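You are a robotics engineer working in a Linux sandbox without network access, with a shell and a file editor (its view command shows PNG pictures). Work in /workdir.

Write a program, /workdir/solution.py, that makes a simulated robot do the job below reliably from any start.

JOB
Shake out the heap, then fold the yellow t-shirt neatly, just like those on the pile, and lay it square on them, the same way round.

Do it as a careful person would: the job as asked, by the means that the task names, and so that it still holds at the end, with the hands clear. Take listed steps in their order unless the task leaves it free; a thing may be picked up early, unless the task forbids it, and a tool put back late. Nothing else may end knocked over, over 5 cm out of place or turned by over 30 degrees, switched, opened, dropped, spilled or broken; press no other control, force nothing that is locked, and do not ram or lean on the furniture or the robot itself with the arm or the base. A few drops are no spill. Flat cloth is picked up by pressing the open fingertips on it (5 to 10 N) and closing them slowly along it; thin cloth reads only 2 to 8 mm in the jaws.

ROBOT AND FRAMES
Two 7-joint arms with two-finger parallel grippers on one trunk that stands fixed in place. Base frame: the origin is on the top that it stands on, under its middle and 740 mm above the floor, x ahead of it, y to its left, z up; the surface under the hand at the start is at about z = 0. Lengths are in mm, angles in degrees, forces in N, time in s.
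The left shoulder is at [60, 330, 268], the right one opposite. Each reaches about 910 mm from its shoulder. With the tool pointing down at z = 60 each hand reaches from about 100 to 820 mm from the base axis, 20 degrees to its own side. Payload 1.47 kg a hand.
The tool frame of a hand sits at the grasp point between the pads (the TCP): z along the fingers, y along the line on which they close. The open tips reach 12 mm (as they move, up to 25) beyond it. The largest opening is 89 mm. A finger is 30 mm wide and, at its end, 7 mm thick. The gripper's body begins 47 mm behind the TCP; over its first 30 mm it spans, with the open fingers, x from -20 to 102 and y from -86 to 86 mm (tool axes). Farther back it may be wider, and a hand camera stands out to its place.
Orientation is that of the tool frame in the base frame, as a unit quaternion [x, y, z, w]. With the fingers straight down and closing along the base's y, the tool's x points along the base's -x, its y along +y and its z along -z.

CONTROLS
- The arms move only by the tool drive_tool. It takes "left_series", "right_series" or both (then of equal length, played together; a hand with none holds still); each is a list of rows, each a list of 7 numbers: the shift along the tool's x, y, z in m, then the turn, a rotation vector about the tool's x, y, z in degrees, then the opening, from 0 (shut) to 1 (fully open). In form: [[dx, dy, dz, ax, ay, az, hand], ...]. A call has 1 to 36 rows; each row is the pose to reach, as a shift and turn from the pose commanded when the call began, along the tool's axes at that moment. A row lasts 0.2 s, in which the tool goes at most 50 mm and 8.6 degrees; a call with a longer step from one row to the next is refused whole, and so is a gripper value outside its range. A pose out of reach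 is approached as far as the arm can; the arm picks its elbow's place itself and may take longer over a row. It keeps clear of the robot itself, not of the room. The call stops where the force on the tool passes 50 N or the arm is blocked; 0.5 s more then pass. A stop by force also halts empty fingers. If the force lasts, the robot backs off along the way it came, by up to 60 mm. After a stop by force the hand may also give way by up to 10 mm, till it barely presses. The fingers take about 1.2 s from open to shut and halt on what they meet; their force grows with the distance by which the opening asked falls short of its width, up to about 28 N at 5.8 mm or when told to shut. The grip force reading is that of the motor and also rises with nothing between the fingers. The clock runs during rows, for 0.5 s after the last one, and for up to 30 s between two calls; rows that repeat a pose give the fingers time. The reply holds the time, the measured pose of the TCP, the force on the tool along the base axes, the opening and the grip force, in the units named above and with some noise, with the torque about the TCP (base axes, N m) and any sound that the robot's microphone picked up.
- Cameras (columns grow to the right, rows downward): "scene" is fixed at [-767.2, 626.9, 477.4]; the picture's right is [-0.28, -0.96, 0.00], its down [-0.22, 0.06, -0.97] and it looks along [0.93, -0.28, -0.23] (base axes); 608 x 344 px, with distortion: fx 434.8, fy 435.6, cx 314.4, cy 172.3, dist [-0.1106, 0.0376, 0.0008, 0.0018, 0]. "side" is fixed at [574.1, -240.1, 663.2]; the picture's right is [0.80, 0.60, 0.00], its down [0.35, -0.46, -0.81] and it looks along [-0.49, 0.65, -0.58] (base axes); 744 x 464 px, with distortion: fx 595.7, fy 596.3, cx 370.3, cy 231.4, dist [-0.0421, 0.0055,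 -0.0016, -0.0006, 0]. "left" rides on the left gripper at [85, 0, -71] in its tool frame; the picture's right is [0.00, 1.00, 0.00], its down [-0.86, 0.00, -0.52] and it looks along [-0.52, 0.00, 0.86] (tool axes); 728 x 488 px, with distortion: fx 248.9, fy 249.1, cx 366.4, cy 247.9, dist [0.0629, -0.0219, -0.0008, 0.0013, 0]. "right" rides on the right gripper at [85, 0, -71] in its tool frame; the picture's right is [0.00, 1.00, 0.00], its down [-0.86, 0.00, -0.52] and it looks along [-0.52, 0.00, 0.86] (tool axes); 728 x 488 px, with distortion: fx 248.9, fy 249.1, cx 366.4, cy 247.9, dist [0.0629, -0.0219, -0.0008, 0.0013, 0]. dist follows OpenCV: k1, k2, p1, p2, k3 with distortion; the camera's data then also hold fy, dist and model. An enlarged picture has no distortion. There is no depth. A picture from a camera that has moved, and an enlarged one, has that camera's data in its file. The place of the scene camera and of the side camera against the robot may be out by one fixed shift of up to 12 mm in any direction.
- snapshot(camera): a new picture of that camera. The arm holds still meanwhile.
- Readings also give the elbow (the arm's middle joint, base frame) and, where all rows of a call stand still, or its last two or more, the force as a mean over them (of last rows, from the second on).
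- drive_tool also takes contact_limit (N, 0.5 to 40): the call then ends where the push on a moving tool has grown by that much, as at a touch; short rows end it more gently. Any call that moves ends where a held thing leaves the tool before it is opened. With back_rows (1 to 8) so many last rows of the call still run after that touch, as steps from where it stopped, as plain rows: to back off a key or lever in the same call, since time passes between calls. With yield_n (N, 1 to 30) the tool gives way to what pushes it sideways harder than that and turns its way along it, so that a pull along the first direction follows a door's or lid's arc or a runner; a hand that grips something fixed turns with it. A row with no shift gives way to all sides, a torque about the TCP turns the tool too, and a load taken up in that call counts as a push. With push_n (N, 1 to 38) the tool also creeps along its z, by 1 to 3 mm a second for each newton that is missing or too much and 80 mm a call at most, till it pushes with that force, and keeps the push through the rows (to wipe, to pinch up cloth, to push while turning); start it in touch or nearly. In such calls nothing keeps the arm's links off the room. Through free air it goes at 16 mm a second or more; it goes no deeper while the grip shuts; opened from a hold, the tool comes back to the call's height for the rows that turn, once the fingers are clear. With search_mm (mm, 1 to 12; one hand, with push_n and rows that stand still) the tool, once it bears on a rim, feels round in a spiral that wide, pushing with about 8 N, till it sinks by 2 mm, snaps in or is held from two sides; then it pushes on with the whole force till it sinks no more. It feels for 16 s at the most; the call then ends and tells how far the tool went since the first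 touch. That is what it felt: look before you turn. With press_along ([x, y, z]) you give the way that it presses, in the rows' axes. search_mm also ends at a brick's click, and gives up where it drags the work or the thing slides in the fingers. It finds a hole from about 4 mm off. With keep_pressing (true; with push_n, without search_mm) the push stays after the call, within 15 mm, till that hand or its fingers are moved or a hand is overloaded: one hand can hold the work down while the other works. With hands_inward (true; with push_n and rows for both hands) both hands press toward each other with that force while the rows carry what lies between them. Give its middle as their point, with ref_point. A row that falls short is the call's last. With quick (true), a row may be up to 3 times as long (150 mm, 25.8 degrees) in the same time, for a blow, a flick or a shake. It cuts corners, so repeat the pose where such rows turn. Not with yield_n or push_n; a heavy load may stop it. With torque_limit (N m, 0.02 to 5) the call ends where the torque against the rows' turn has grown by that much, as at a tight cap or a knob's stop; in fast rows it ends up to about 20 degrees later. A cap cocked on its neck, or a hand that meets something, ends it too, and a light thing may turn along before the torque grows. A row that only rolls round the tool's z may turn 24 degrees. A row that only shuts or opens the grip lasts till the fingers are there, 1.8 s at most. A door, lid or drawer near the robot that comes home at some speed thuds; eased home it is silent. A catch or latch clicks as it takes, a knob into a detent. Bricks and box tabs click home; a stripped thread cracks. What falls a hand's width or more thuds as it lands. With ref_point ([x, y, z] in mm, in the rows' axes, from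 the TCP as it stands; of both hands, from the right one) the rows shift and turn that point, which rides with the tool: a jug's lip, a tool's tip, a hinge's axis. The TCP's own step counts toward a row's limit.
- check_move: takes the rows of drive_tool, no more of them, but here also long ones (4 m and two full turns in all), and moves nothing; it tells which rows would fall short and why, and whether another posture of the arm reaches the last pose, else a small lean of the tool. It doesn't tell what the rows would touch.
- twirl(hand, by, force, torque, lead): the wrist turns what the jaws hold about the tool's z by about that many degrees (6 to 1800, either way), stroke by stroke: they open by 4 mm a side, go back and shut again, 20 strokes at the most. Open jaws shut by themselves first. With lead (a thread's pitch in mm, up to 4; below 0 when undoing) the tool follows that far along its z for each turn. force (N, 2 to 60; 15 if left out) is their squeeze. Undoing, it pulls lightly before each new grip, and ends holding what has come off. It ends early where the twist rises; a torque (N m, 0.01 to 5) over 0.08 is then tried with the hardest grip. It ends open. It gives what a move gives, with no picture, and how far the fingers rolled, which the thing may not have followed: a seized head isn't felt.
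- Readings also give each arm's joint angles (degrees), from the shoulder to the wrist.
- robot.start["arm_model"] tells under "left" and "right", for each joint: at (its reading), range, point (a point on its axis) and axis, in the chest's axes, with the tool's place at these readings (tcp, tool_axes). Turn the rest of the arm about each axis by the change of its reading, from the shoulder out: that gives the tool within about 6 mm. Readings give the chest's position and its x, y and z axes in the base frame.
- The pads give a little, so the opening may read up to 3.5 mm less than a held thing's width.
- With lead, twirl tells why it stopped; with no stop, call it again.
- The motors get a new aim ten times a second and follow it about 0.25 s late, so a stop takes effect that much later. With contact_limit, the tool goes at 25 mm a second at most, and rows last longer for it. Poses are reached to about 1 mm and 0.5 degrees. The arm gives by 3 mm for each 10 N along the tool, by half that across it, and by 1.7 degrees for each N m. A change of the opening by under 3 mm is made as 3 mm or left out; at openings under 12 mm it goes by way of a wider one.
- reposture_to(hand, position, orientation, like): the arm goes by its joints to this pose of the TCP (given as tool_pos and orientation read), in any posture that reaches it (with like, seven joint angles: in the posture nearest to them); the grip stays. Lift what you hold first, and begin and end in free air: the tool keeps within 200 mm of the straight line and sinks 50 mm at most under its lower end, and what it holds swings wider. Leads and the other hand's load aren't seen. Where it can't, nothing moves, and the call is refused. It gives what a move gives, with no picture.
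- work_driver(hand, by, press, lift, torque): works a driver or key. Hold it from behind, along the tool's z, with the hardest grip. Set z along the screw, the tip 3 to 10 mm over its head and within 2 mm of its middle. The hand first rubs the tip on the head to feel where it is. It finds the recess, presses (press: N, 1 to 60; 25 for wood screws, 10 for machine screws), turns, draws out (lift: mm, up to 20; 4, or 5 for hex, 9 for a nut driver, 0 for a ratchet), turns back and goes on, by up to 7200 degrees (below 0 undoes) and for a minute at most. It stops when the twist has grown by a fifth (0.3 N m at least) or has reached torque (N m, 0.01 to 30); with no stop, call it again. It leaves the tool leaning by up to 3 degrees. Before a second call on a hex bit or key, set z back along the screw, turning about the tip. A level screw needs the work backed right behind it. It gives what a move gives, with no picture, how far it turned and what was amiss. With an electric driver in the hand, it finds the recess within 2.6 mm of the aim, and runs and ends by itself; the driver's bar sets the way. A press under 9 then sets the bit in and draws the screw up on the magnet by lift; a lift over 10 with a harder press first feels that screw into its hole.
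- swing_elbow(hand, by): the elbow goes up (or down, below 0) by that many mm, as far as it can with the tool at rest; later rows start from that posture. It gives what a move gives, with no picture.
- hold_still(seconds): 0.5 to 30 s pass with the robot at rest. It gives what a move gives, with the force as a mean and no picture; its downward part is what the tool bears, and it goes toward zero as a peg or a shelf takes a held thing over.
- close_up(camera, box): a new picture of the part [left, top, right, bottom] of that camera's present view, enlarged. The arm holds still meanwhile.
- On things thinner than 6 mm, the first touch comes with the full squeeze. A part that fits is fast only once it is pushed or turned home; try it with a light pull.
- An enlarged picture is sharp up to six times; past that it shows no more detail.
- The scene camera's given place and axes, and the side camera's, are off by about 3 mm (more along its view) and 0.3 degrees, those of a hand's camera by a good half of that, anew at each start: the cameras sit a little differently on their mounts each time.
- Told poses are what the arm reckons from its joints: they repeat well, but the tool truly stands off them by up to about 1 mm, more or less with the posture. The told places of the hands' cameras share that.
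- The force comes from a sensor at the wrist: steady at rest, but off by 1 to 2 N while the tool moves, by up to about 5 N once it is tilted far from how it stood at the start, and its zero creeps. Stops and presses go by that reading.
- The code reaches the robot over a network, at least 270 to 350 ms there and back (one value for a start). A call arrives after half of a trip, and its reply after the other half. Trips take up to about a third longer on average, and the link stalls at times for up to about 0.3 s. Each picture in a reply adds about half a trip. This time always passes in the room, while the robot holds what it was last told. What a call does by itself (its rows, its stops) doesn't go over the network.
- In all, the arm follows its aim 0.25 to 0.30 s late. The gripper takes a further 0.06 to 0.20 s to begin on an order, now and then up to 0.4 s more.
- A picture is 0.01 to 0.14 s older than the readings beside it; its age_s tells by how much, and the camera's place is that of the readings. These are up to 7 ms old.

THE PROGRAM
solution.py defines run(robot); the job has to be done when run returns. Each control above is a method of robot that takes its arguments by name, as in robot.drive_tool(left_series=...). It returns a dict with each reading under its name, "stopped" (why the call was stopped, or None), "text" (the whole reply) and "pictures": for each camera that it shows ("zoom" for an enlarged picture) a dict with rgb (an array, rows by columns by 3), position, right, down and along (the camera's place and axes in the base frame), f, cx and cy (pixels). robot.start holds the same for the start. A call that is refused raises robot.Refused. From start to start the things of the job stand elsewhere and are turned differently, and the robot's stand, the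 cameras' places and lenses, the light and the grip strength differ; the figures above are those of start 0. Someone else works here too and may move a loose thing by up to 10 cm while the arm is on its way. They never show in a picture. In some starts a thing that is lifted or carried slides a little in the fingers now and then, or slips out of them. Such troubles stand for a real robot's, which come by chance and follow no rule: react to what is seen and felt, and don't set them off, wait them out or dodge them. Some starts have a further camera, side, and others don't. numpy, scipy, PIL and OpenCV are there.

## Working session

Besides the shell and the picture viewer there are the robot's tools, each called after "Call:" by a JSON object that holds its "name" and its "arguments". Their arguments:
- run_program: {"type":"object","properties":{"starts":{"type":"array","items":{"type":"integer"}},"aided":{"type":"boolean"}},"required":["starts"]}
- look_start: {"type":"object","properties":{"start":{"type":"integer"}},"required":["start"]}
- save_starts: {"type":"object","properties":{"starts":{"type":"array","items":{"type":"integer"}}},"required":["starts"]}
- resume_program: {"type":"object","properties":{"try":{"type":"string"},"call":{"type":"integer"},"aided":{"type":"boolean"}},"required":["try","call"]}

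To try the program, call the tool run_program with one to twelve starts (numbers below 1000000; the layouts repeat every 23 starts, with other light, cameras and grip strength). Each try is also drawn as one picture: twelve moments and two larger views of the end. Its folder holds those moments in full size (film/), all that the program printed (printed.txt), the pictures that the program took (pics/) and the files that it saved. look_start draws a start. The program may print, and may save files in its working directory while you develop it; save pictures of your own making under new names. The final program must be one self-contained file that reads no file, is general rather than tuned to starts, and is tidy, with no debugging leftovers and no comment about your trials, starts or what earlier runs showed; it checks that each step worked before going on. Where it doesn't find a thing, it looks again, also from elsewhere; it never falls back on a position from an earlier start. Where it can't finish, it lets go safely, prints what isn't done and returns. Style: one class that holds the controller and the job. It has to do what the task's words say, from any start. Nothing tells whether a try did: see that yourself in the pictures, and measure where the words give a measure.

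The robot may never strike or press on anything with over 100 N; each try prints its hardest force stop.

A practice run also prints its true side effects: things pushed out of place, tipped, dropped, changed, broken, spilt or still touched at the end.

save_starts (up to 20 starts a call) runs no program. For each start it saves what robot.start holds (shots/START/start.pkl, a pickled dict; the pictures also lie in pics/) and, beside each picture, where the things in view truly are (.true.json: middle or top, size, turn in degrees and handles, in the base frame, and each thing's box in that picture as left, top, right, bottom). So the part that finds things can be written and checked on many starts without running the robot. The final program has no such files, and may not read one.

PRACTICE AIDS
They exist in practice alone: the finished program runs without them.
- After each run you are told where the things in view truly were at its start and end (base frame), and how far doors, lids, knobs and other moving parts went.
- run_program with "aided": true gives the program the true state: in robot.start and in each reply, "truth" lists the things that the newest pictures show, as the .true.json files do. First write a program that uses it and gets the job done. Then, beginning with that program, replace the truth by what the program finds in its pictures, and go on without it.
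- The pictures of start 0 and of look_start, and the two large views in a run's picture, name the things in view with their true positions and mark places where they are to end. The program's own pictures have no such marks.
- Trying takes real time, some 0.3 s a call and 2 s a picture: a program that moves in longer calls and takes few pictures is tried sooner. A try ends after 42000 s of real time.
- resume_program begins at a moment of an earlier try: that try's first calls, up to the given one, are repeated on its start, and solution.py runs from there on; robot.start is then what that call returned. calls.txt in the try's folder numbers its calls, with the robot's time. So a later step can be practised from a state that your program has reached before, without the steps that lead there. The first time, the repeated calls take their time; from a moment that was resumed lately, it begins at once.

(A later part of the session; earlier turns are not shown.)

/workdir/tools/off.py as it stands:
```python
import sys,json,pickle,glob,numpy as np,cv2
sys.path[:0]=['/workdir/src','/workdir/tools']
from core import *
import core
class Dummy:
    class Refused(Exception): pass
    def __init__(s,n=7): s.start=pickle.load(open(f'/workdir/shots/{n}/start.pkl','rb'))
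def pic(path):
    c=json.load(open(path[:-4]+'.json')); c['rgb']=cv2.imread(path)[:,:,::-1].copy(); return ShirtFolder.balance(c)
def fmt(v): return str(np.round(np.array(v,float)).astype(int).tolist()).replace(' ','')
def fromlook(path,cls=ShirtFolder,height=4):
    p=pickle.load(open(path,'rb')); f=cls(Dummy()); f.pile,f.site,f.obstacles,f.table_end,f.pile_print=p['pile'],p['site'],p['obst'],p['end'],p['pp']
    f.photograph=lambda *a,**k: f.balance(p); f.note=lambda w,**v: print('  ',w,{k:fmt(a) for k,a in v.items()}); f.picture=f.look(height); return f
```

```bash
cd /workdir; python3 - <<'E'
import cv2,glob,numpy as np
ims=[]
for s in (477,461,465,462,476,469):
    im=cv2.imread(f'runs/050_start{s}/film.png'); f=sorted(glob.glob(f'runs/050_start{s}/film/*'))[-1]
    print(im.shape,f,cv2.imread(f).shape)
E
sed -n 1130,1349p solution.py
```

```text
(1000, 1280, 3) runs/050_start477/film/11_3664s.png (400, 640, 3)
(1000, 1280, 3) runs/050_start461/film/11_3384s.png (400, 640, 3)
(1000, 1280, 3) runs/050_start465/film/11_2289s.png (400, 640, 3)
(1000, 1280, 3) runs/050_start462/film/11_694s.png (400, 640, 3)
(1000, 1280, 3) runs/050_start476/film/11_853s.png (400, 640, 3)
(1000, 1280, 3) runs/050_start469/film/11_973s.png (400, 640, 3)
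    # ---------------------------------------------------------------- folding

    def fold_side(self, frame, size, side, half):
        """Peel one side with its sleeve over, low, so that the fold rolls in to half a width."""
        points = to_frame(frame, self.outline) * (1, side)
        outward = side * heading(frame[2] + 90)
        wall_gap = self.table_end[0] - to_base(frame, (size - 28, side * 140))[0]
        hem = size - 28 - np.clip(90 - wall_gap, 0, 22)
        grips = self.choose_grips({
            hand: (spot(frame, u, side * (self.edge(points, [u], 1)[0] - 15), 0),
                   frame[2] + np.array(turns))
            for hand, u, turns in ((LEFT, hem, [0, 30]), (RIGHT, 92, [0, 15]))})
        self.pinch(grips, opening=36, slide=dict.fromkeys(HANDS, -14 * outward))
        holds = {hand: to_frame(frame, self.tip(hand)[:2]) * (1, side) for hand in HANDS}
        # The bend takes up cloth, and fingers set askew do not hold it at their middle.
        askew = {hand: self.aim[hand][1] - frame[2] for hand in HANDS}
        folds = {LEFT: half + 1 - 2 * side + askew[LEFT] / 10,
                 RIGHT: half - 2 - side * askew[RIGHT] / 4}

        def peeled(part, z, lean):
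            return {hand: (spot(frame, u, side * (v - 2 * part * (v - folds[hand])), z),
                           lean * outward) for hand, (u, v) in holds.items()}

        self.move(peeled(0.04, 26, 10), peeled(0.2, 42, 30), peeled(0.45, 48, 45),
                  peeled(0.7, 45, 50), peeled(0.92, 34, 50), peeled(1, 18, 45), pace=20)
        self.release({hand: -outward for hand in HANDS})

    def check_side(self, frame, size, side, half):
        self.look()
        edge = side * self.edge(to_frame(frame, self.outline), np.linspace(60, size - 25, 14), side)
        if np.abs(edge - half).max() > 22:
            raise self.Setback("a side did not fold in straight")

    def measure_strip(self, frame):
        """Frame (collar to hem) and length of the shirt with its sides turned in."""
        points = to_frame(frame, self.outline)
        low, high = points[:, 0].min(), points[:, 0].max()
        stations = np.linspace(low + 50, high - 25, 12)
        left, right = (self.edge(points, stations, side) for side in (1, -1))
        slope, offset = np.polyfit(stations, (left + right) / 2, 1)
        origin = to_base(frame, (low, offset + slope * low))
        return np.append(origin, frame[2] + bearing((1, slope))), high - low

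    def fold_in_half(self, frame, top, apart=132):
        """Lay the collar end with both flaps over the hem, as a top layer of that length."""
        points = to_frame(frame, self.outline)
        ahead = heading(frame[2])
        inward = {hand: -side * heading(frame[2] + 90) for hand, side in SIDE.items()}
        wishes = {}
        for hand, turns, lean in ((LEFT, (70, 55, 100), 7), (RIGHT, (-70, -55), 14)):
            side = SIDE[hand]
            u, v = points[(side * points[:, 1] - 0.9 * points[:, 0]).argmax()]
            wishes[hand] = (spot(frame, max(u, 14) + 9, side * max(side * v - 12, apart / 2), 0),
                            frame[2] + np.array(turns), -lean * heading(frame[2] + turns[0]))
        self.pinch(self.choose_grips(wishes), opening=46, slide=dict.fromkeys(HANDS, 21 * ahead))
        holds = {hand: to_frame(frame, self.tip(hand)[:2]) for hand in HANDS}

        def across(collar, z, lean, way):
            return {hand: (spot(frame, collar + way * u, v, z), 7 * inward[hand] - lean * ahead)
                    for hand, (u, v) in holds.items()}

        self.move(across(-10, 60, 5, 1), across(-28, 140, 10, 1), across(-38, 200, 10, 1), pace=30)
        collar = 2 * top + 36 - HEM_DRAG
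        self.move(across(collar - 160, 180, 20, -1), across(collar - 102, 148, 27, -1),
                  across(collar - 46, 94, 33, -1), across(collar - 14, 50, 40, -1), pace=30)
        self.move(across(collar - 5, 24, 42, -1), pace=12)
        self.release({hand: ahead for hand in HANDS})

    def fold(self, frame, size):
        """Turn both sides in, flatten the sleeves and fold the strip in half."""
        top, width = 2 * self.pile[1] + (10, -9)
        for side in (-1, 1):
            self.fold_side(frame, size, side, width / 2)
            self.check_side(frame, size, side, width / 2)
        strip, size = self.measure_strip(frame)
        self.pat(strip, zigzag((165, 130, 95), (-52, 0, 52)) + zigzag([size - 30], (50, -50)))
        with self.recovering():
            return self.fold_in_half(strip, top)
        for side in (-1, 1):
            self.check_side(frame, size, side, width / 2)
        self.fold_in_half(self.measure_strip(frame)[0], top, apart=146)

    # ---------------------------------------------------------------- stacking

    def square_up(self, outline, way):
        """Frame and half sizes of a folded shirt by its sides, and how far anything juts."""
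        frame, half = self.rectangle(outline, way)
        for _ in range(3):
            points = to_frame(frame, outline)
            along = np.linspace(-0.75, 0.55, 12) * half[0]
            across = np.linspace(-0.6, 0.6, 9) * half[1]
            left, right = (self.edge(points, along, side) for side in (1, -1))
            near = self.edge(points[:, ::-1], across, -1)
            tilt = (np.polyfit(along, left + right, 1)[0] - np.polyfit(across, near, 1)[0]) / 3
            low = np.array([np.median(near), np.median(right)])
            high = np.array([points[:, 0].max(), np.median(left)])
            frame = np.append(to_base(frame, (low + high) / 2), frame[2] + bearing((1, tilt)))
            half = (high - low) / 2
        return frame, half, (np.abs(to_frame(frame, outline)) - half).max()

    def measure_package(self, leeway):
        """Frame (fold to collar) and half sizes of the folded shirt, and its print within it."""
        picture = self.look(height=12)
        mark = self.print_near(picture, 22, self.outline.mean(axis=0), 80)
        if mark is None:
            raise self.Setback("the folded shirt does not show its print")
        frame, half, jut = self.square_up(self.outline, mark[2])
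        mark = np.append(to_frame(frame, mark[:2]), wrap(mark[2] - frame[2]))
        misfit = 2 * (half - self.pile[1]) - (7, -2)
        flaws = dict(length=abs(misfit[0]) / 20, width=abs(misfit[1]) / 20, jut=jut / 15,
                     fill=(1 - self.shirt.sum() / (4 * half.prod())) / 0.13,
                     middle=abs(mark[1]) / 18, turn=abs(mark[2]) / 11)
        if max(flaws.values()) > leeway:
            raise self.Setback("the shirt is not folded like those on the pile")
        return frame, half, mark

    def package_grips(self, frame, half):
        """Grips at both sides of the folded shirt, nearer the fold where the hands lack room."""
        points = to_frame(frame, self.outline)
        inward = {hand: -side * heading(frame[2] + 90) for hand, side in SIDE.items()}
        choices = []
        for nearer in range(0, 41, 8):
            u = 78 - nearer - half[0]
            grips = self.choose_grips({
                hand: (spot(frame, u, self.edge(points, [u], side)[0] - 4 * side, 0),
                       frame[2] - side * np.array([0, 20]), 15 * inward[hand])
                for hand, side in SIDE.items()})
            tried = any(length(grips[LEFT][0][:2] - point) < 12 for point in self.missed)
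            choices.append((max(self.effort(grips), 52) + nearer / 2 + 100 * tried, grips))
        return min(choices, key=lambda choice: choice[0])[1]

    def stack(self, frame, half):
        """Carry the folded shirt by its sides and lay it on the pile, collar first."""
        self.follow_pile(self.photograph_pile(self.pile[0]), least=4)
        pile, pile_half, height = self.pile
        column = to_frame(pile, SHOULDER[LEFT][:2])
        away = np.clip(column, -pile_half, pile_half) - column
        shift = np.clip(COLUMN_ROOM - length(away), 0, 12) * heading(bearing(away))
        pile = np.append(to_base(pile, shift + (9, -1)), pile[2])
        self.pinch(self.package_grips(frame, half), opening=48,
                   slide={hand: -20 * side * heading(frame[2] + 90) for hand, side in SIDE.items()})
        holds = {hand: to_frame(frame, self.tip(hand)[:2]) for hand in HANDS}
        turns = {hand: self.aim[hand][1] - frame[2] for hand in HANDS}
        longer = max(half[0] - holds[LEFT][0] - 150, 0)
        clear = height + longer + 160
        # On the way the left hand keeps far enough out for its elbow to stay off the wall.
        midway = (2 * frame + pile) / 3
        detour = max(SHOULDER[LEFT][0] + 345 - to_base(midway, holds[LEFT])[0], 40)

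        def over(place, ahead, z, slack=0):
            return self.within_reach({
                hand: (spot(place, u + ahead, v - SIDE[hand] * slack, z),
                       -15 * SIDE[hand] * heading(place[2] + 90), place[2] + turns[hand])
                for hand, (u, v) in holds.items()}, 919)

        self.move(over(frame, 5, 70, 1), over(frame, 20 + longer, clear, 2), pace=25)
        self.on_pile = True
        self.move(over(midway, detour, clear, 2), over(pile, 75 + longer, clear, 2), pace=30)
        self.move(over(pile, 75 + longer, height + longer + 115, 2), over(pile, 40, height + 75, 1),
                  over(pile, 0, height + 42), over(pile, longer / 2 - 22, height + 26), pace=15)
        self.move(over(pile, 0, height + 20, -2), pace=10)
        self.release({hand: SIDE[hand] * heading(pile[2] + 90) for hand in HANDS}, opening=32)
        self.pat(pile, zigzag((36, -4, -44, -94), (-52, 0, 52)), height)

    def check_stack(self, mark):
        """See that the shirt's print lies where it belongs and that nothing juts over the pile."""
        if self.find_shirt(self.photograph(*self.lookout()), 4):
            self.on_pile = False
            raise self.Setback("the shirt lies beside the pile")
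        pile, half, height = self.pile
        picture = self.photograph_pile(pile)
        seen = self.print_near(picture, height + 28, pile, 80)
        blobs = self.blobs(self.cloth_mask(self.top_view(picture, height + 18)), 20000)
        if seen is None or not blobs:
            raise self.Setback("the shirt does not lie face up on the pile")
        points = to_frame(pile, blobs[0])
        jut = np.array([points.max(axis=0), -points.min(axis=0)]) - half - (5, 0)
        shift, turn = to_frame(pile, seen[:2]) - mark[:2], wrap(seen[2] - pile[2])
        if jut.max() > 19 or jut.sum(axis=0).max() > 26 or length(shift) > 18 or abs(turn) > 10:
            raise self.Setback("the shirt does not lie square on the pile")

    # ---------------------------------------------------------------- the job

    def take_back(self):
        """Lift a shirt that went on the pile badly off it again."""
        pile, _, height = self.pile
        if not self.find_shirt(self.photograph(*self.lookout()), 4):
            self.shake_heap(spot(pile, 0, -20, height))
        self.on_pile = False

    def attempt(self, leeway):
        if self.on_pile:
            self.take_back()
        self.fold(*self.spread())
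        for _ in range(3):
            frame, half, mark = self.measure_package(leeway)
            with self.recovering():
                self.stack(frame, half)
            if self.on_pile:
                return self.check_stack(mark)
        raise self.Setback("the folded shirt could not be picked up")

    def run(self):
        try:
            self.survey()
            for leeway in np.linspace(1, 1.5, ATTEMPTS):
                with self.recovering():
                    self.attempt(leeway)
                    print("The shirt lies folded on the pile.")
                    return
                # The shirt is only taken off the pile while there is time to put it back.
                if time.monotonic() > self.deadline - self.on_pile * PATIENCE / 5:
                    break
        except self.Setback as setback:
            print(f"Setback: {setback}.")
        print("Not done: the shirt does not lie neatly folded on the pile.")


def run(robot):
    ShirtFolder(robot).run()
```

View /workdir/runs/050_start477/film.png

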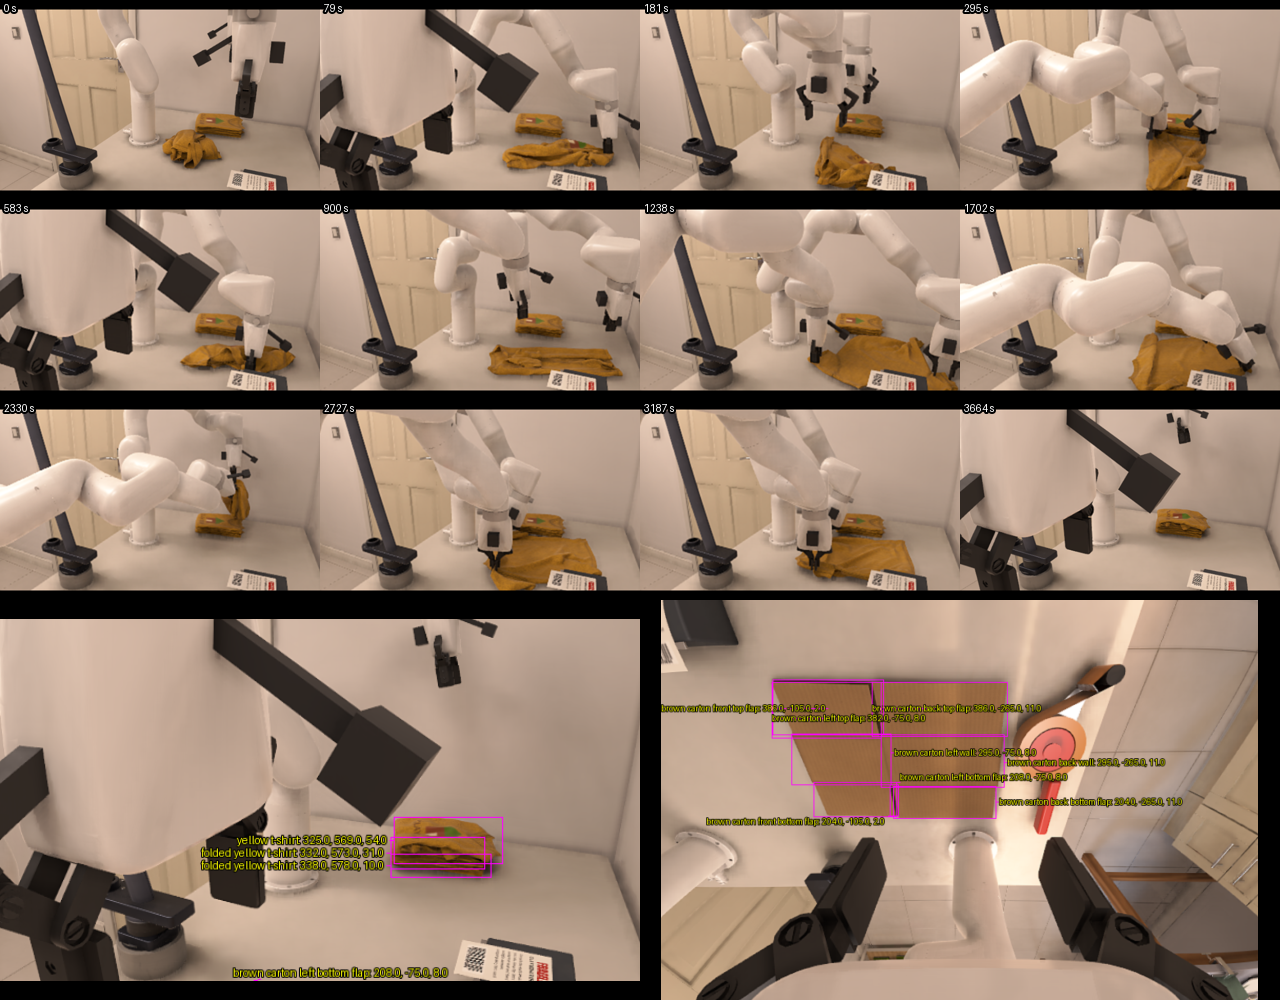

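Call:
{"name": "run_program", "arguments": {"starts": [464,471,478,480]}}

```text
start 464: the program ran to its end; ended at 5133 s after 1884 calls; force stops 0; side effects: none; picture: runs/051_start464/film.png
truly, at the start (base frame, mm): yellow t-shirt middle [296.0, 288.0, 28.0], its own corners (two of the hem, then the upper outer ends) [[241.0, 323.0, 2.0], [243.0, 231.0, 2.0], [265.0, 196.0, 1.0], [277.0, 379.0, 1.0]], the middle of its top edge [386.0, 239.0, 2.0], 20% lying open; address label middle [495.0, 90.0, 75.0], turned -90.0 degrees; label feeder middle [521.0, 90.0, 38.0], turned -90.0 degrees; folded yellow t-shirt middle [289.0, 577.0, 31.0], turned -80.0 degrees; brown carton left top flap middle [382.0, -75.0, 8.0], turned to 0.0 degrees (shut 90.0, open 0.0); folded yellow t-shirt middle [295.0, 582.0, 10.0], turned -80.0 degrees; brown carton front top flap middle [386.0, -105.0, 2.0], turned to 0.0 degrees (shut 90.0, open 0.0); brown carton left wall middle [295.0, -75.0, 8.0], turned to 2.0 degrees (shut 90.0, open 0.0); brown carton middle [295.0, -105.0, 2.0], turned -90.0 degrees; brown carton left bottom flap middle [208.0, -75.0, 8.0], turned to 0.0 degrees (shut 90.0, open 0.0); brown carton front bottom flap middle [204.0, -105.0, 2.0], turned to 0.0 degrees (shut 90.0, open 0.0); brown carton back top flap middle [386.0, -265.0, 11.0], turned to 0.0 degrees (shut 90.0, open 0.0); brown carton back wall middle [295.0, -265.0, 11.0], turned to 178.0 degrees (shut 90.0, open 0.0)
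truly, at the end (base frame, mm): yellow t-shirt middle [414.0, 273.0, 9.0], its own corners (two of the hem, then the upper outer ends) [[616.0, 379.0, 16.0], [624.0, 294.0, 13.0], [356.0, 211.0, 26.0], [326.0, 272.0, 21.0]], the middle of its top edge [227.0, 215.0, 2.0], 48% lying open; brown carton back top flap middle [386.0, -265.0, 11.0], turned to 0.0 degrees (shut 90.0, open 0.0); brown carton back wall middle [295.0, -265.0, 11.0], turned to 178.0 degrees (shut 90.0, open 0.0); brown carton back bottom flap middle [204.0, -265.0, 11.0], turned to 0.0 degrees (shut 90.0, open 0.0); brown carton front top flap middle [386.0, -105.0, 2.0], turned to 0.0 degrees (shut 90.0, open 0.0); brown carton middle [295.0, -105.0, 2.0], turned -90.0 degrees; brown carton left top flap middle [382.0, -75.0, 8.0], turned to 0.0 degrees (shut 90.0, open 0.0); brown carton left wall middle [295.0, -75.0, 8.0], turned to 2.0 degrees (shut 90.0, open 0.0); brown carton front bottom flap middle [204.0, -105.0, 2.0], turned to 0.0 degrees (shut 90.0, open 0.0); brown carton left bottom flap middle [208.0, -75.0, 8.0], turned to 0.0 degrees (shut 90.0, open 0.0)
truly, parts that move: brown carton left top flap turns from 90 (shut) to 0 (open) degrees: 0 at the start, 0 to 0 on the way, 0 at the end; brown carton front top flap turns from 90 (shut) to 0 (open) degrees: 0 at the start, 0 to 0 on the way, 0 at the end; brown carton left wall turns from 90 (shut) to 0 (open) degrees: 2 at the start, 2 to 2 on the way, 2 at the end; brown carton left bottom flap turns from 90 (shut) to 0 (open) degrees: 0 at the start, 0 to 0 on the way, 0 at the end; brown carton front bottom flap turns from 90 (shut) to 0 (open) degrees: 0 at the start, 0 to 0 on the way, 0 at the end; brown carton back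 top flap turns from 90 (shut) to 0 (open) degrees: 0 at the start, 0 to 0 on the way, 0 at the end; brown carton back wall turns from 90 (shut) to 0 (open) degrees: 178 at the start, 178 to 178 on the way, 178 at the end; brown carton back bottom flap turns from 90 (shut) to 0 (open) degrees: 0 at the start, 0 to 0 on the way, 0 at the end
Setback: the shirt does not lie square on the pile.
Setback: a side did not fold in straight.
Setback: a side did not fold in straight.
Setback: a side did not fold in straight.
Setback: the cloth slipped from the left hand.
Setback: a side did not fold in straight.
Setback: a side did not fold in straight.
Setback: the cloth slipped from the right hand.
Setback: a side did not fold in straight.
Not done: the shirt does not lie neatly folded on the pile.

start 471: the program ran to its end; ended at 1224 s after 440 calls; force stops 0; side effects: none; picture: runs/051_start471/film.png
truly, at the start (base frame, mm): yellow t-shirt middle [230.0, 109.0, 28.0], its own corners (two of the hem, then the upper outer ends) [[167.0, 128.0, 2.0], [195.0, 40.0, 2.0], [225.0, 13.0, 1.0], [187.0, 192.0, 1.0]], the middle of its top edge [330.0, 87.0, 2.0], 21% lying open; folded yellow t-shirt middle [282.0, 375.0, 31.0], turned -85.0 degrees; folded yellow t-shirt middle [289.0, 378.0, 10.0], turned -85.0 degrees; address label middle [495.0, -110.0, 75.0], turned -90.0 degrees; label feeder middle [521.0, -110.0, 38.0], turned -90.0 degrees; brown carton left top flap middle [382.0, -275.0, 8.0], turned to 0.0 degrees (shut 90.0, open 0.0); brown carton left wall middle [295.0, -275.0, 8.0], turned to 2.0 degrees (shut 90.0, open 0.0)
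truly, at the end (base frame, mm): yellow t-shirt middle [268.0, 375.0, 54.0], its own corners (two of the hem, then the upper outer ends) [[355.0, 424.0, 53.0], [335.0, 344.0, 54.0], [329.0, 314.0, 63.0], [288.0, 389.0, 47.0]], the middle of its top edge [381.0, 400.0, 46.0], 27% lying open; brown carton left top flap middle [382.0, -275.0, 8.0], turned to 0.0 degrees (shut 90.0, open 0.0); brown carton left wall middle [295.0, -275.0, 8.0], turned to 2.0 degrees (shut 90.0, open 0.0); brown carton front top flap middle [386.0, -305.0, 2.0], turned to 0.0 degrees (shut 90.0, open 0.0); brown carton middle [295.0, -305.0, 2.0], turned -90.0 degrees; address label middle [495.0, -110.0, 75.0], turned -90.0 degrees; brown carton left bottom flap middle [208.0, -275.0, 8.0], turned to 0.0 degrees (shut 90.0, open 0.0); brown carton front bottom flap middle [204.0, -305.0, 2.0], turned to 0.0 degrees (shut 90.0, open 0.0); brown carton back top flap middle [386.0, -465.0, 11.0], turned to 0.0 degrees (shut 90.0, open 0.0); brown carton back wall middle [295.0, -465.0, 11.0], turned to 178.0 degrees (shut 90.0, open 0.0); folded yellow t-shirt middle [289.0, 377.0, 31.0], turned -84.0 degrees; brown carton back bottom flap middle [204.0, -465.0, 11.0], turned to 0.0 degrees (shut 90.0, open 0.0); label feeder middle [521.0, -110.0, 38.0], turned -90.0 degrees; folded yellow t-shirt middle [296.0, 380.0, 10.0], turned -84.0 degrees
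truly, parts that move: brown carton left top flap turns from 90 (shut) to 0 (open) degrees: 0 at the start, 0 to 0 on the way, 0 at the end; brown carton left wall turns from 90 (shut) to 0 (open) degrees: 2 at the start, 2 to 2 on the way, 2 at the end; brown carton front top flap turns from 90 (shut) to 0 (open) degrees: 0 at the start, 0 to 0 on the way, 0 at the end; brown carton left bottom flap turns from 90 (shut) to 0 (open) degrees: 0 at the start, 0 to 0 on the way, 0 at the end; brown carton front bottom flap turns from 90 (shut) to 0 (open) degrees: 0 at the start, 0 to 0 on the way, 0 at the end; brown carton back top flap turns from 90 (shut) to 0 (open) degrees: 0 at the start, 0 to 0 on the way, 0 at the end; brown carton back wall turns from 90 (shut) to 0 (open) degrees: 178 at the start, 178 to 178 on the way, 178 at the end; brown carton back bottom flap turns from 90 (shut) to 0 (open) degrees: 0 at the start, 0 to 0 on the way, 0 at the end
Setback: a side did not fold in straight.
The shirt lies folded on the pile.

start 478: the program ran to its end; ended at 629 s after 238 calls; force stops 0; side effects: none; picture: runs/051_start478/film.png
truly, at the start (base frame, mm): yellow t-shirt middle [328.0, 137.0, 28.0], its own corners (two of the hem, then the upper outer ends) [[268.0, 163.0, 2.0], [285.0, 73.0, 2.0], [311.0, 42.0, 1.0], [295.0, 225.0, 1.0]], the middle of its top edge [424.0, 104.0, 2.0], 21% lying open; folded yellow t-shirt middle [270.0, 380.0, 31.0], turned -90.0 degrees; folded yellow t-shirt middle [276.0, 379.0, 10.0], turned -90.0 degrees; address label middle [495.0, -110.0, 75.0], turned -90.0 degrees; label feeder middle [521.0, -110.0, 38.0], turned -90.0 degrees
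truly, at the end (base frame, mm): yellow t-shirt middle [260.0, 381.0, 53.0], its own corners (two of the hem, then the upper outer ends) [[360.0, 417.0, 52.0], [335.0, 331.0, 49.0], [268.0, 326.0, 50.0], [246.0, 435.0, 52.0]], the middle of its top edge [370.0, 373.0, 43.0], 25% lying open; brown carton left top flap middle [382.0, -275.0, 8.0], turned to 0.0 degrees (shut 90.0, open 0.0); brown carton left wall middle [295.0, -275.0, 8.0], turned to 2.0 degrees (shut 90.0, open 0.0); brown carton front top flap middle [386.0, -305.0, 2.0], turned to 0.0 degrees (shut 90.0, open 0.0); brown carton middle [295.0, -305.0, 2.0], turned -90.0 degrees; address label middle [495.0, -110.0, 75.0], turned -90.0 degrees; brown carton left bottom flap middle [208.0, -275.0, 8.0], turned to 0.0 degrees (shut 90.0, open 0.0); brown carton front bottom flap middle [204.0, -305.0, 2.0], turned to 0.0 degrees (shut 90.0, open 0.0); brown carton back top flap middle [386.0, -465.0, 11.0], turned to 0.0 degrees (shut 90.0, open 0.0); brown carton back wall middle [295.0, -465.0, 11.0], turned to 178.0 degrees (shut 90.0, open 0.0); folded yellow t-shirt middle [280.0, 380.0, 31.0], turned -90.0 degrees; brown carton back bottom flap middle [204.0, -465.0, 11.0], turned to 0.0 degrees (shut 90.0, open 0.0); label feeder middle [521.0, -110.0, 38.0], turned -90.0 degrees; folded yellow t-shirt middle [286.0, 379.0, 10.0], turned -90.0 degrees
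truly, parts that move: brown carton left top flap turns from 90 (shut) to 0 (open) degrees: 0 at the start, 0 to 0 on the way, 0 at the end; brown carton left wall turns from 90 (shut) to 0 (open) degrees: 2 at the start, 2 to 2 on the way, 2 at the end; brown carton front top flap turns from 90 (shut) to 0 (open) degrees: 0 at the start, 0 to 0 on the way, 0 at the end; brown carton left bottom flap turns from 90 (shut) to 0 (open) degrees: 0 at the start, 0 to 0 on the way, 0 at the end; brown carton front bottom flap turns from 90 (shut) to 0 (open) degrees: 0 at the start, 0 to 0 on the way, 0 at the end; brown carton back top flap turns from 90 (shut) to 0 (open) degrees: 0 at the start, 0 to 0 on the way, 0 at the end; brown carton back wall turns from 90 (shut) to 0 (open) degrees: 178 at the start, 178 to 178 on the way, 178 at the end; brown carton back bottom flap turns from 90 (shut) to 0 (open) degrees: 0 at the start, 0 to 0 on the way, 0 at the end
The shirt lies folded on the pile.

start 480: the program ran to its end; ended at 602 s after 241 calls; force stops 0; side effects: none; picture: runs/051_start480/film.png
truly, at the start (base frame, mm): yellow t-shirt middle [263.0, 87.0, 28.0], its own corners (two of the hem, then the upper outer ends) [[205.0, 117.0, 2.0], [216.0, 26.0, 2.0], [240.0, -7.0, 1.0], [236.0, 176.0, 1.0]], the middle of its top edge [357.0, 47.0, 2.0], 20% lying open; address label middle [495.0, -110.0, 75.0], turned -90.0 degrees; folded yellow t-shirt middle [320.0, 372.0, 31.0], turned -91.0 degrees; folded yellow t-shirt middle [324.0, 370.0, 10.0], turned -91.0 degrees; label feeder middle [521.0, -110.0, 38.0], turned -90.0 degrees
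truly, at the end (base frame, mm): yellow t-shirt middle [314.0, 372.0, 53.0], its own corners (two of the hem, then the upper outer ends) [[421.0, 395.0, 53.0], [388.0, 348.0, 50.0], [373.0, 343.0, 61.0], [302.0, 413.0, 56.0]], the middle of its top edge [426.0, 385.0, 43.0], 25% lying open; brown carton left top flap middle [382.0, -275.0, 8.0], turned to 0.0 degrees (shut 90.0, open 0.0); brown carton left wall middle [295.0, -275.0, 8.0], turned to 2.0 degrees (shut 90.0, open 0.0); brown carton front top flap middle [386.0, -305.0, 2.0], turned to 0.0 degrees (shut 90.0, open 0.0); brown carton middle [295.0, -305.0, 2.0], turned -90.0 degrees; address label middle [495.0, -110.0, 75.0], turned -90.0 degrees; brown carton left bottom flap middle [208.0, -275.0, 8.0], turned to 0.0 degrees (shut 90.0, open 0.0); brown carton front bottom flap middle [204.0, -305.0, 2.0], turned to 0.0 degrees (shut 90.0, open 0.0); brown carton back top flap middle [386.0, -465.0, 11.0], turned to 0.0 degrees (shut 90.0, open 0.0); brown carton back wall middle [295.0, -465.0, 11.0], turned to 178.0 degrees (shut 90.0, open 0.0); folded yellow t-shirt middle [326.0, 371.0, 31.0], turned -92.0 degrees; brown carton back bottom flap middle [204.0, -465.0, 11.0], turned to 0.0 degrees (shut 90.0, open 0.0); label feeder middle [521.0, -110.0, 38.0], turned -90.0 degrees; folded yellow t-shirt middle [330.0, 368.0, 10.0], turned -92.0 degrees
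truly, parts that move: brown carton left top flap turns from 90 (shut) to 0 (open) degrees: 0 at the start, 0 to 0 on the way, 0 at the end; brown carton left wall turns from 90 (shut) to 0 (open) degrees: 2 at the start, 2 to 2 on the way, 2 at the end; brown carton front top flap turns from 90 (shut) to 0 (open) degrees: 0 at the start, 0 to 0 on the way, 0 at the end; brown carton left bottom flap turns from 90 (shut) to 0 (open) degrees: 0 at the start, 0 to 0 on the way, 0 at the end; brown carton front bottom flap turns from 90 (shut) to 0 (open) degrees: 0 at the start, 0 to 0 on the way, 0 at the end; brown carton back top flap turns from 90 (shut) to 0 (open) degrees: 0 at the start, 0 to 0 on the way, 0 at the end; brown carton back wall turns from 90 (shut) to 0 (open) degrees: 178 at the start, 178 to 178 on the way, 178 at the end; brown carton back bottom flap turns from 90 (shut) to 0 (open) degrees: 0 at the start, 0 to 0 on the way, 0 at the end
The shirt lies folded on the pile.
```

```bash
cd /workdir; cmp solution.py exp/clean_1.py && echo same; cat tools/rebuild.py; timeout 300 python3 tools/rebuild.py 051 2>&1 | tail -5; for s in 464 471 478 480; do tail -2 runs/051_start$s/views.txt; done
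```

```text
same
"""rebuild.py RUN: top views + look.pkl from the pictures of a clean run"""
import sys,re,os; sys.path.insert(0,'/workdir/tools')
from off import *
def raw(path):
    c=json.load(open(path[:-4]+'.json')); c['rgb']=cv2.imread(path)[:,:,::-1].copy(); return c
for d in sorted(glob.glob(f'/workdir/runs/{sys.argv[1]}_start*')):
    if len(sys.argv)>2 and d.split('start')[1] not in sys.argv[2].split(','): continue
    P=sorted(glob.glob(d+'/pics/*_zoom.png'),key=lambda p:int(os.path.basename(p).split('_')[0]))
    C=[l.split() for l in open(d+'/calls.txt')]; shots=[i for i,c in enumerate(C) if c[3]=='close_up']
    f=ShirtFolder(Dummy()); it=iter(P); f.park=f.glide=lambda *a,**k:None; f.photograph=lambda *a,**k:pic(next(it)); f.survey(); rest=list(it)
    log=open(d+'/views.txt','w'); print('survey',fmt(f.table_end),fmt(f.pile[0]),fmt(2*f.pile[1]),round(f.pile[2]),'site',fmt(f.site),file=log)
    for k,path in enumerate(rest,len(P)-len(rest)):
        p=raw(path); b=f.balance(dict(p)); notes={}; f.note=lambda w,**v:notes.update({w:v})
        onpile=length(np.array(p['position'][:2])-(max(f.pile[0][0]+60,300),min(f.pile[0][1]-20,f.table_end[1]-170)))<25
        if not onpile and f.find_shirt(b,4):
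            f.follow_pile(b,12); fr,size,flaw=f.measure_flat(); t=f"area{f.shirt.sum()/1000:.0f} print{int(f.shirt_print)} flaw{flaw:.1f} "+(max((a,n) for n,a in notes['flat'].items() if n not in('frame','length'))[1]+' '+fmt(fr) if flaw<3 else '')
        else: t='pile' if onpile else 'none'
        acts=''.join({'r':'r','d':'.'}.get(c[3][0],'?') for c in C[shots[k-1]+1:shots[k]])
        print(f'v{k:02d} c{shots[k]+1} {C[shots[k]][1]}s {acts:24} {t}',file=log)
        pickle.dump(p|{'pile':f.pile,'site':f.site,'obst':f.obstacles,'end':f.table_end,'pp':f.pile_print,'held':[]},open(f'{d}/v{k:02d}_look.pkl','wb'))
        im=np.ascontiguousarray(np.clip(f.top_view(b,f.pile[2]+18 if onpile else 4)*190,0,255).astype(np.uint8)[:,:,::-1]); Q=lambda p:np.round(np.asarray(p)-MAP_CORNER).astype(np.int32)
        cv2.polylines(im,[Q(to_base(f.pile[0],f.pile[1]*[(1,1),(1,-1),(-1,-1),(-1,1)]))],True,(255,0,0),1)
        y=int(f.table_end[1]); cv2.imwrite(f'{d}/v{k:02d}_look.jpg',np.ascontiguousarray(im[y-680+400:y+400,100:730].transpose(1,0,2)[::-1,::-1]),[1,92])
v124 c1865 5091.8s rr........r.r            area106 print0 flaw10.4 
v125 c1879 5124.8s rr........r.r            area68 print0 flaw44.3 
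v31 c438 1220.1s rr...........r.r........r none
v32 c440 1223.5s r                        pile
v18 c236 624.9s rr...........r.r........r none
v19 c238 628.3s r                        pile
v18 c239 599.2s rr...........r.r........r none
v19 c241 601.6s r                        pile
```

```bash
cd /workdir; sed -n 515,850p solution.py
```

```text
        across = self.tip(LEFT) - self.tip(RIGHT)
        span = length(across)
        if span > most - 8:
            return span
        shift = {hand: SIDE[hand] * across / span * (most - span) / 2 for hand in HANDS}
        taut = self.nudge(shift, pace=3, contact_limit=2.5)
        return length(self.tip(LEFT) - self.tip(RIGHT)) - 10 * taut

    def set_down(self):
        """Draw what still hangs from a hand out over the site and take both hands away."""
        self.held = {hand for hand in self.held
                     if self.width(hand) >= EMPTY_OPENING and self.tip(hand)[2] > 80}
        carrier, site = min(self.held, default=None), self.site
        idle = [hand for hand in HANDS if hand != carrier]
        self.held -= set(idle)
        self.nudge({hand: (0, 0, 0) for hand in idle}, opening=30)
        if carrier == RIGHT:
            self.move(self.lifted(150), {RIGHT: (spot(site, 60, -180, 480), (0, 0), site[2])})
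        self.rise(idle)
        if carrier:
            self.park(idle[0])
            aside = -70 * (carrier == RIGHT)
            self.move(self.lifted(150),
                      {carrier: (spot(site, 10, aside - 110, 500), (0, 0), site[2])})
            self.move({carrier: (spot(site, 90, aside - 50, 380),)},
                      {carrier: (spot(site, 370, aside + 10, 20),)})
            self.last_held = [(self.tip(carrier)[:2], 0.4)]
            self.release({carrier: heading(site[2])})

    def recover(self, setback):
        """Lay the shirt down and free the hands, backing off from whatever is in their way."""
        print(f"Setback: {setback}.")
        for hand in (RIGHT, LEFT) * 4:
            try:
                return self.set_down()
            except self.Setback as further:
                print(f"Setback: {further}.")
            with contextlib.suppress(self.Setback):
                self.back_off(hand)
        raise self.Setback("the hands could not be freed")

    @contextlib.contextmanager
    def recovering(self):
        try:
            yield
        except self.Setback as setback:
            self.recover(setback)

    # ---------------------------------------------------------------- seeing

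    def photograph(self, x, y, box=(126, 4, 606, 330)):
        """A picture taken by the left hand from above (x, y)."""
        self.park(RIGHT)
        self.travel({LEFT: self.goal(LEFT, (x - 62, y, 380), (12, 0), 0)})
        if self.width(LEFT) < FULL_OPENING - 5:
            self.nudge({LEFT: (0, 0, 0)}, opening=FULL_OPENING)
        return self.balance(self.call("close_up", camera=LEFT, box=list(box))["pictures"]["zoom"])

    @staticmethod
    def balance(picture):
        rgb = cv2.GaussianBlur(picture["rgb"].astype(np.float32), (0, 0), 0.8) + 1
        plain = rgb[rgb[..., 2] > 0.7 * rgb[..., 1]]
        picture["balanced"] = rgb / np.median(plain, axis=0)
        return picture

    @staticmethod
    def top_view(picture, height):
        """Colours (the table's being 1) on the level plane at that height; 0 where unseen."""
        lens = [[picture["f"], 0, picture["cx"]], [0, picture["f"], picture["cy"]], [0, 0, 1]]
        axes = np.array([picture["right"], picture["down"], picture["along"]])
        plane = np.c_[np.eye(3)[:, :2], np.append(MAP_CORNER, height) - picture["position"]]
        return cv2.warpPerspective(picture["balanced"], lens @ axes @ plane, MAP_SIZE,
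                                   flags=cv2.INTER_LINEAR | cv2.WARP_INVERSE_MAP)

    @staticmethod
    def blobs(mask, least, neck=3):
        """Outlines of the patches of at least that area, parted at narrow necks; largest first."""
        kernel = cv2.getStructuringElement(cv2.MORPH_ELLIPSE, (neck, neck))
        mask = cv2.morphologyEx(mask.astype(np.uint8), cv2.MORPH_OPEN, kernel)
        contours, _ = cv2.findContours(mask, cv2.RETR_EXTERNAL, cv2.CHAIN_APPROX_NONE)
        return [contour[:, 0] + MAP_CORNER.astype(np.int32)
                for contour in sorted(contours, key=cv2.contourArea, reverse=True)
                if cv2.contourArea(contour) >= least]

    @staticmethod
    def trace(outline):
        """An outline smoothed, anticlockwise and in steps of 1 mm."""
        points = gaussian_filter1d(outline[::-1].astype(float), 1.5, axis=0, mode="wrap")
        way = np.cumsum(length(points - np.roll(points, 1, axis=0)))
        return np.column_stack([np.interp(np.arange(way[-1]), way, values, period=way[-1])
                                for values in points.T])

    @staticmethod
    def sample(image, points):
        return map_coordinates(image, np.moveaxis(points - MAP_CORNER, -1, 0)[::-1], order=1)

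    @staticmethod
    def paint(*outlines):
        mask = np.zeros(MAP_SIZE[::-1], np.uint8)
        for outline in outlines:
            cv2.fillPoly(mask, [np.round(outline - MAP_CORNER).astype(np.int32)], 1)
        return mask > 0

    @staticmethod
    def pixels(mask):
        return np.argwhere(mask)[:, ::-1] + MAP_CORNER

    def cloth_mask(self, view):
        red, green, blue = np.moveaxis(view, -1, 0)
        yellow = (blue < 0.52 * green) & (red < 1.75 * green) & (green > 0.08)
        return self.paint(*self.blobs(yellow, 300))

    def find_prints(self, view):
        """Frames of the house prints in a view, each heading from walls to roof."""
        red, green, _ = np.moveaxis(view, -1, 0)
        cloth = self.cloth_mask(view)
        roofs, walls = ([self.pixels(self.paint(cv2.convexHull(blob)[:, 0])).mean(axis=0)
                         for blob in self.blobs(cloth & ink, 500)]
                        for ink in (red < green, red > 1.56 * green))
        return [np.append((roof + wall) / 2, bearing(roof - wall))
                for roof in roofs for wall in walls if length(roof - wall) < 60]

    def print_near(self, picture, height, point, radius):
        near = [mark for mark in self.find_prints(self.top_view(picture, height))
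                if length(mark[:2] - point[:2]) < radius]
        return min(near, key=lambda mark: length(mark[:2] - point[:2]), default=None)

    @staticmethod
    def edge(points, stations, side):
        """The second coordinate of an outline's edge on one side, at values of the first."""
        return side * np.array([(side * points[np.abs(points[:, 0] - station) < 1.5, 1])
                                .max(initial=-1e3) for station in stations])

    @staticmethod
    def rectangle(outline, way):
        """Frame and half sizes of the tightest rectangle, heading as near as it can that way."""
        angle = cv2.minAreaRect(outline.astype(np.float32))[2]
        frame = np.array([0, 0, way + (angle - way + 45) % 90 - 45])
        points = to_frame(frame, outline)
        low, high = points.min(axis=0), points.max(axis=0)
        return np.append(to_base(frame, (low + high) / 2), frame[2]), (high - low) / 2

    def find_table_end(self, view):
        """The far and the left end of the table, from the dark gap before each wall."""
        hidden = binary_dilation(self.cloth_mask(view) | (view[..., 1] == 0), iterations=7)
        grey = view.mean(axis=2) * ~hidden
        x0, y0 = -MAP_CORNER
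        ends = []
        for lines, nearest in ((grey[y0 + 150:y0 + 480, x0 + 600:].T, 600),
                               (grey[y0 + 460:, x0 + 350:x0 + 650], 460)):
            seen = np.flatnonzero((lines > 0).mean(axis=1) > 0.2)
            profile = np.array([np.median(line[line > 0]) for line in lines[seen]])
            troughs, shape = find_peaks(-profile, prominence=0.1, width=1, rel_height=0.2)
            if not len(troughs):
                raise self.Setback("the table's edges were not found")
            ends.append(nearest + seen[round((shape["left_ips"][0] + shape["right_ips"][0]) / 2)])
        return np.array(ends, float)

    def find_obstacles(self, view):
        """Boxes round the dark things, taken as tall, and the coloured ones, taken as flat."""
        red, green, blue = np.moveaxis(view, -1, 0)
        x, y = self.table_end - 15
        table = self.paint(np.array([(230, -400), (x, -400), (x, y), (230, y)]))
        table &= (green > 0) & ~self.cloth_mask(view)
        dark = self.blobs(table & (view.mean(axis=2) < 0.57), 2500, neck=7)
        shadow = (4, 11)
        boxes = [self.rectangle(blob, 0) for blob in dark]
        tall = [(frame, half - shadow, 78) for frame, half in boxes if half.min() > 42]
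        labels = [(frame - (28, 0, 0), np.maximum(half - (0, 22), 1), height)
                  for frame, half, height in tall]
        flat = [(*self.rectangle(blob, 0), 8)
                for blob in self.blobs(table & (blue < 0.7 * red), 8000, neck=21)]
        return tall + labels + flat

    def find_pile(self):
        """Look from place to place for the neat rectangle of cloth with a print on it."""
        left = self.table_end[1]
        for x, y in ((380, left - 330), (480, left - 250), (380, left - 550), (480, left - 450)):
            picture = self.photograph(x, y)
            view = self.top_view(picture, 40)
            for blob in self.blobs(self.cloth_mask(view), 20000, neck=41):
                for mark in self.find_prints(view):
                    frame, half = self.rectangle(blob, mark[2])
                    neat = cv2.contourArea(blob) > 0.82 * 4 * half.prod() and half.max() < 160
                    if neat and length(to_frame(frame, mark[:2])) < 60:
                        return frame
        raise self.Setback("the pile was not found")

    def photograph_pile(self, frame):
        return self.photograph(max(frame[0] + 60, 300), min(frame[1] - 20, self.table_end[1] - 170))

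    def measure_pile(self):
        """Height from the parallax of the print between two views, outline from above."""
        frame = self.find_pile()
        pictures = (self.photograph(max(frame[0] + 60, 340), frame[1] - 250),
                    self.photograph_pile(frame))
        marks = [self.print_near(picture, 40, frame, 130) for picture in pictures]
        if any(mark is None for mark in marks):
            raise self.Setback("the print on the pile was not found")
        slopes = [(mark[:2] - picture["position"][:2]) / (40 - picture["position"][2])
                  for mark, picture in zip(marks, pictures)]
        closing, miss = slopes[0] - slopes[1], marks[1][:2] - marks[0][:2]
        height = 40 + closing @ miss / (closing @ closing)
        mark = self.print_near(pictures[1], height, frame, 130)
        if mark is None or not 5 < height < 150 or length(miss - (height - 40) * closing) > 6:
            raise self.Setback("the two views of the pile disagree")
        blob = min(self.blobs(self.cloth_mask(self.top_view(pictures[1], height)), 20000, neck=15),
                   key=lambda blob: length(blob.mean(axis=0) - mark[:2]))
        frame, half = self.rectangle(blob, mark[2])
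        if half.max() > 160:
            raise self.Setback("the pile's outline is not clear")
        self.pile, self.pile_print = (frame, half, height), mark

    def follow_pile(self, picture, least):
        """Move the pile's box with its print if that has moved by more than the least."""
        frame, half, height = self.pile
        mark = self.print_near(picture, height, self.pile_print, 125)
        if mark is None or length(mark[:2] - self.pile_print[:2]) < least:
            return
        centre = to_base(mark, to_frame(self.pile_print, frame[:2]))
        frame = np.append(centre, frame[2] + wrap(mark[2] - self.pile_print[2]))
        self.pile, self.pile_print = (frame, half, height), mark
        self.site = self.choose_site()

    def choose_site(self):
        """The frame (collar to hem) in which the spread shirt and the hands have most room."""
        half = HEM_WIDTH / 2
        cloth = [(u, side * (half - (SHIRT_LENGTH - u) / 20))
                 for u in np.linspace(40, SHIRT_LENGTH, 14) for side in np.linspace(-1, 1, 7)]
        cloth += [(u, side * 195) for u in (70, 110, 150) for side in (-1, 1)]
        # Where the hands will hang the shirt, lift its collar, and take its sleeve and its hem.
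        hands = (-15, 134), (-38, 70), (75, 150), (387, -142)
        elbow_room = np.clip(780 - self.table_end[1], 110, 200)
        origins = np.array(list(itertools.product(range(180, 271, 5), range(-50, 351, 5))))
        best = -np.inf, None
        for angle in range(-10, 36, 2):
            frame = np.array([0, 0, angle])
            points = origins[:, None] + to_base(frame, cloth)
            low = np.concatenate([points, np.zeros_like(points[..., :1])], axis=-1)
            gaps = np.min([box_gap((place, size, 1e3), low) + 20 * (height < 20)
                           for place, size, height in self.obstacles + [self.pile]], axis=0)
            gap = np.minimum(gaps, (self.table_end - (35, 60) - points).min(axis=-1)).min(axis=1)
            hanger, collar, sleeve, hem = origins + to_base(frame, hands)[:, None]
            score = np.minimum(gap, 10) + np.minimum(gap, 30) / 4 - abs(angle - 9) / 2
            score -= np.maximum(116 - length(hanger - SHOULDER[LEFT][:2]), 0) / 2
            score -= np.maximum(elbow_room - length(collar - SHOULDER[LEFT][:2]), 0) / 2
            score -= np.maximum(length(sleeve - SHOULDER[RIGHT][:2]) - 700, 0) / 8
            score -= np.maximum(hem[:, 0] + 100 - self.table_end[0], 0) / 5
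            score -= np.abs(origins[:, 0] - 215) / 20
            if score.max() > best[0]:
                best = score.max(), np.append(origins[score.argmax()], angle)
        return best[1].astype(float)

    def survey(self):
        """Find the walls, what stands on the table, the pile and a site to work on."""
        self.park(RIGHT)
        tip, rotation = self.pose(LEFT)
        if tip[1] > 300 and rotation.apply([1, 0, 0])[0] < 0:
            # The walls are not known yet, so the hand draws in before it turns round.
            inward = np.array([400.0, 260, 370]), tool_rotation((0, 0), 135), FULL_OPENING
            self.glide([{LEFT: inward}])
        for x, y in ((520, 250), (550, 320), (480, 180)):
            try:
                view = self.top_view(self.photograph(x, y, box=(40, 0, 690, 290)), 0)
                self.table_end = self.find_table_end(view)
                self.obstacles = self.find_obstacles(view)
                self.measure_pile()
                self.site = self.choose_site()
                return
            except self.Setback as setback:
                failure = setback
        raise failure

    def find_shirt(self, picture, height):
        """Take the largest patch of cloth beside the pile as the shirt; False if there is none."""
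        frame, half, top = self.pile
        corners = to_base(frame, (half + 6) * [(1, 1), (1, -1), (-1, -1), (-1, 1)])
        eye = np.array(picture["position"])
        hidden = np.concatenate([eye[:2] + (corners - eye[:2]) * (eye[2] - height) / (eye[2] - z)
                                 for z in (0, top + 45 * self.on_pile)])
        view = self.top_view(picture, height)
        cloth = self.cloth_mask(view) & ~self.paint(cv2.convexHull(hidden.astype(np.float32))[:, 0])
        patches = self.blobs(cloth, 9000, neck=5)
        if patches:
            self.outline, self.shirt = self.trace(patches[0]), self.paint(patches[0])
            red, green, _ = np.moveaxis(view, -1, 0)
            self.shade = np.log(red + green + 0.01)
            self.shirt_print = (self.shirt & (red < 0.95 * green)).sum() > 300
            self.prints = self.find_prints(view * self.shirt[..., None])
        return bool(patches)

    def lookout(self):
        return self.table_end[0] - 235, to_base(self.site, (260, 0))[1]

    def look(self, height=4.0):
        """Update the shirt's mask, outline and print from above the site."""
        x, y = self.lookout()
        for place in ((x, y), (x - 100, y), (x, y - 200), (x, self.table_end[1] - 170)):
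            picture = self.photograph(*place)
            self.follow_pile(picture, least=12)
            if self.find_shirt(picture, height):
                middle = (self.outline[:, 1].min() + self.outline[:, 1].max()) / 2
                if abs(middle - place[1]) > 85:
                    picture = self.photograph(place[0], min(middle, self.table_end[1] - 170))
                    self.find_shirt(picture, height)
                return picture
        raise self.Setback("the shirt was not found")

    def find_stitching(self):
        """For each point of the outline, how dark a thin line runs a hem's depth inside it."""
        along = np.roll(self.outline, -10, axis=0) - np.roll(self.outline, 10, axis=0)
        along /= length(along)[:, None]
        axes = np.stack([along, along[:, ::-1] * (-1, 1)], axis=1)
        steps, depths = np.meshgrid(np.arange(-12, 13, 2), np.arange(7, 25))
        darkness = []
        for slant in np.linspace(-0.16, 0.16, 5):
            patch = np.einsum("dsi,nij->ndsj", np.dstack([steps, depths + slant * steps]), axes)
            shade = self.sample(self.shade, self.outline[:, None, None] + patch)
            outer, line, inner = shade[:, :-8], shade[:, 4:-4], shade[:, 8:]
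            darkness.append(np.quantile((outer + inner) / 2 - line, 0.25, axis=2)
                            - np.abs((outer - inner).mean(axis=2)) / 2)
        return np.max(darkness, axis=(0, 2))

    def find_corners(self, stitching):
        """The outline's tips, each with its chance of being a bare corner of hem or sleeve."""
        count = len(self.outline)
        ahead, behind = (np.roll(self.outline, step, axis=0) - self.outline for step in (-22, 22))
        turn = np.degrees(np.angle(-(ahead @ (1, 1j)) / (behind @ (1, 1j))))
        peaks = find_peaks(np.tile(turn, 3), height=42, distance=25)[0] - count
        detail = cv2.GaussianBlur(self.shade, (0, 0), 1) - cv2.GaussianBlur(self.shade, (0, 0), 2.5)
        corners = []
        for index in peaks[(peaks >= 0) & (peaks < count)]:
            point = self.outline[index]
            edges = [(index + way * np.arange(6, 36)) % count for way in (1, -1)]
            hemmed, plain = sorted(edges, key=lambda edge: -stitching[edge[10:20]].max())
            ways = np.array([self.outline[edge[-1]] - point for edge in (hemmed, plain)])
```

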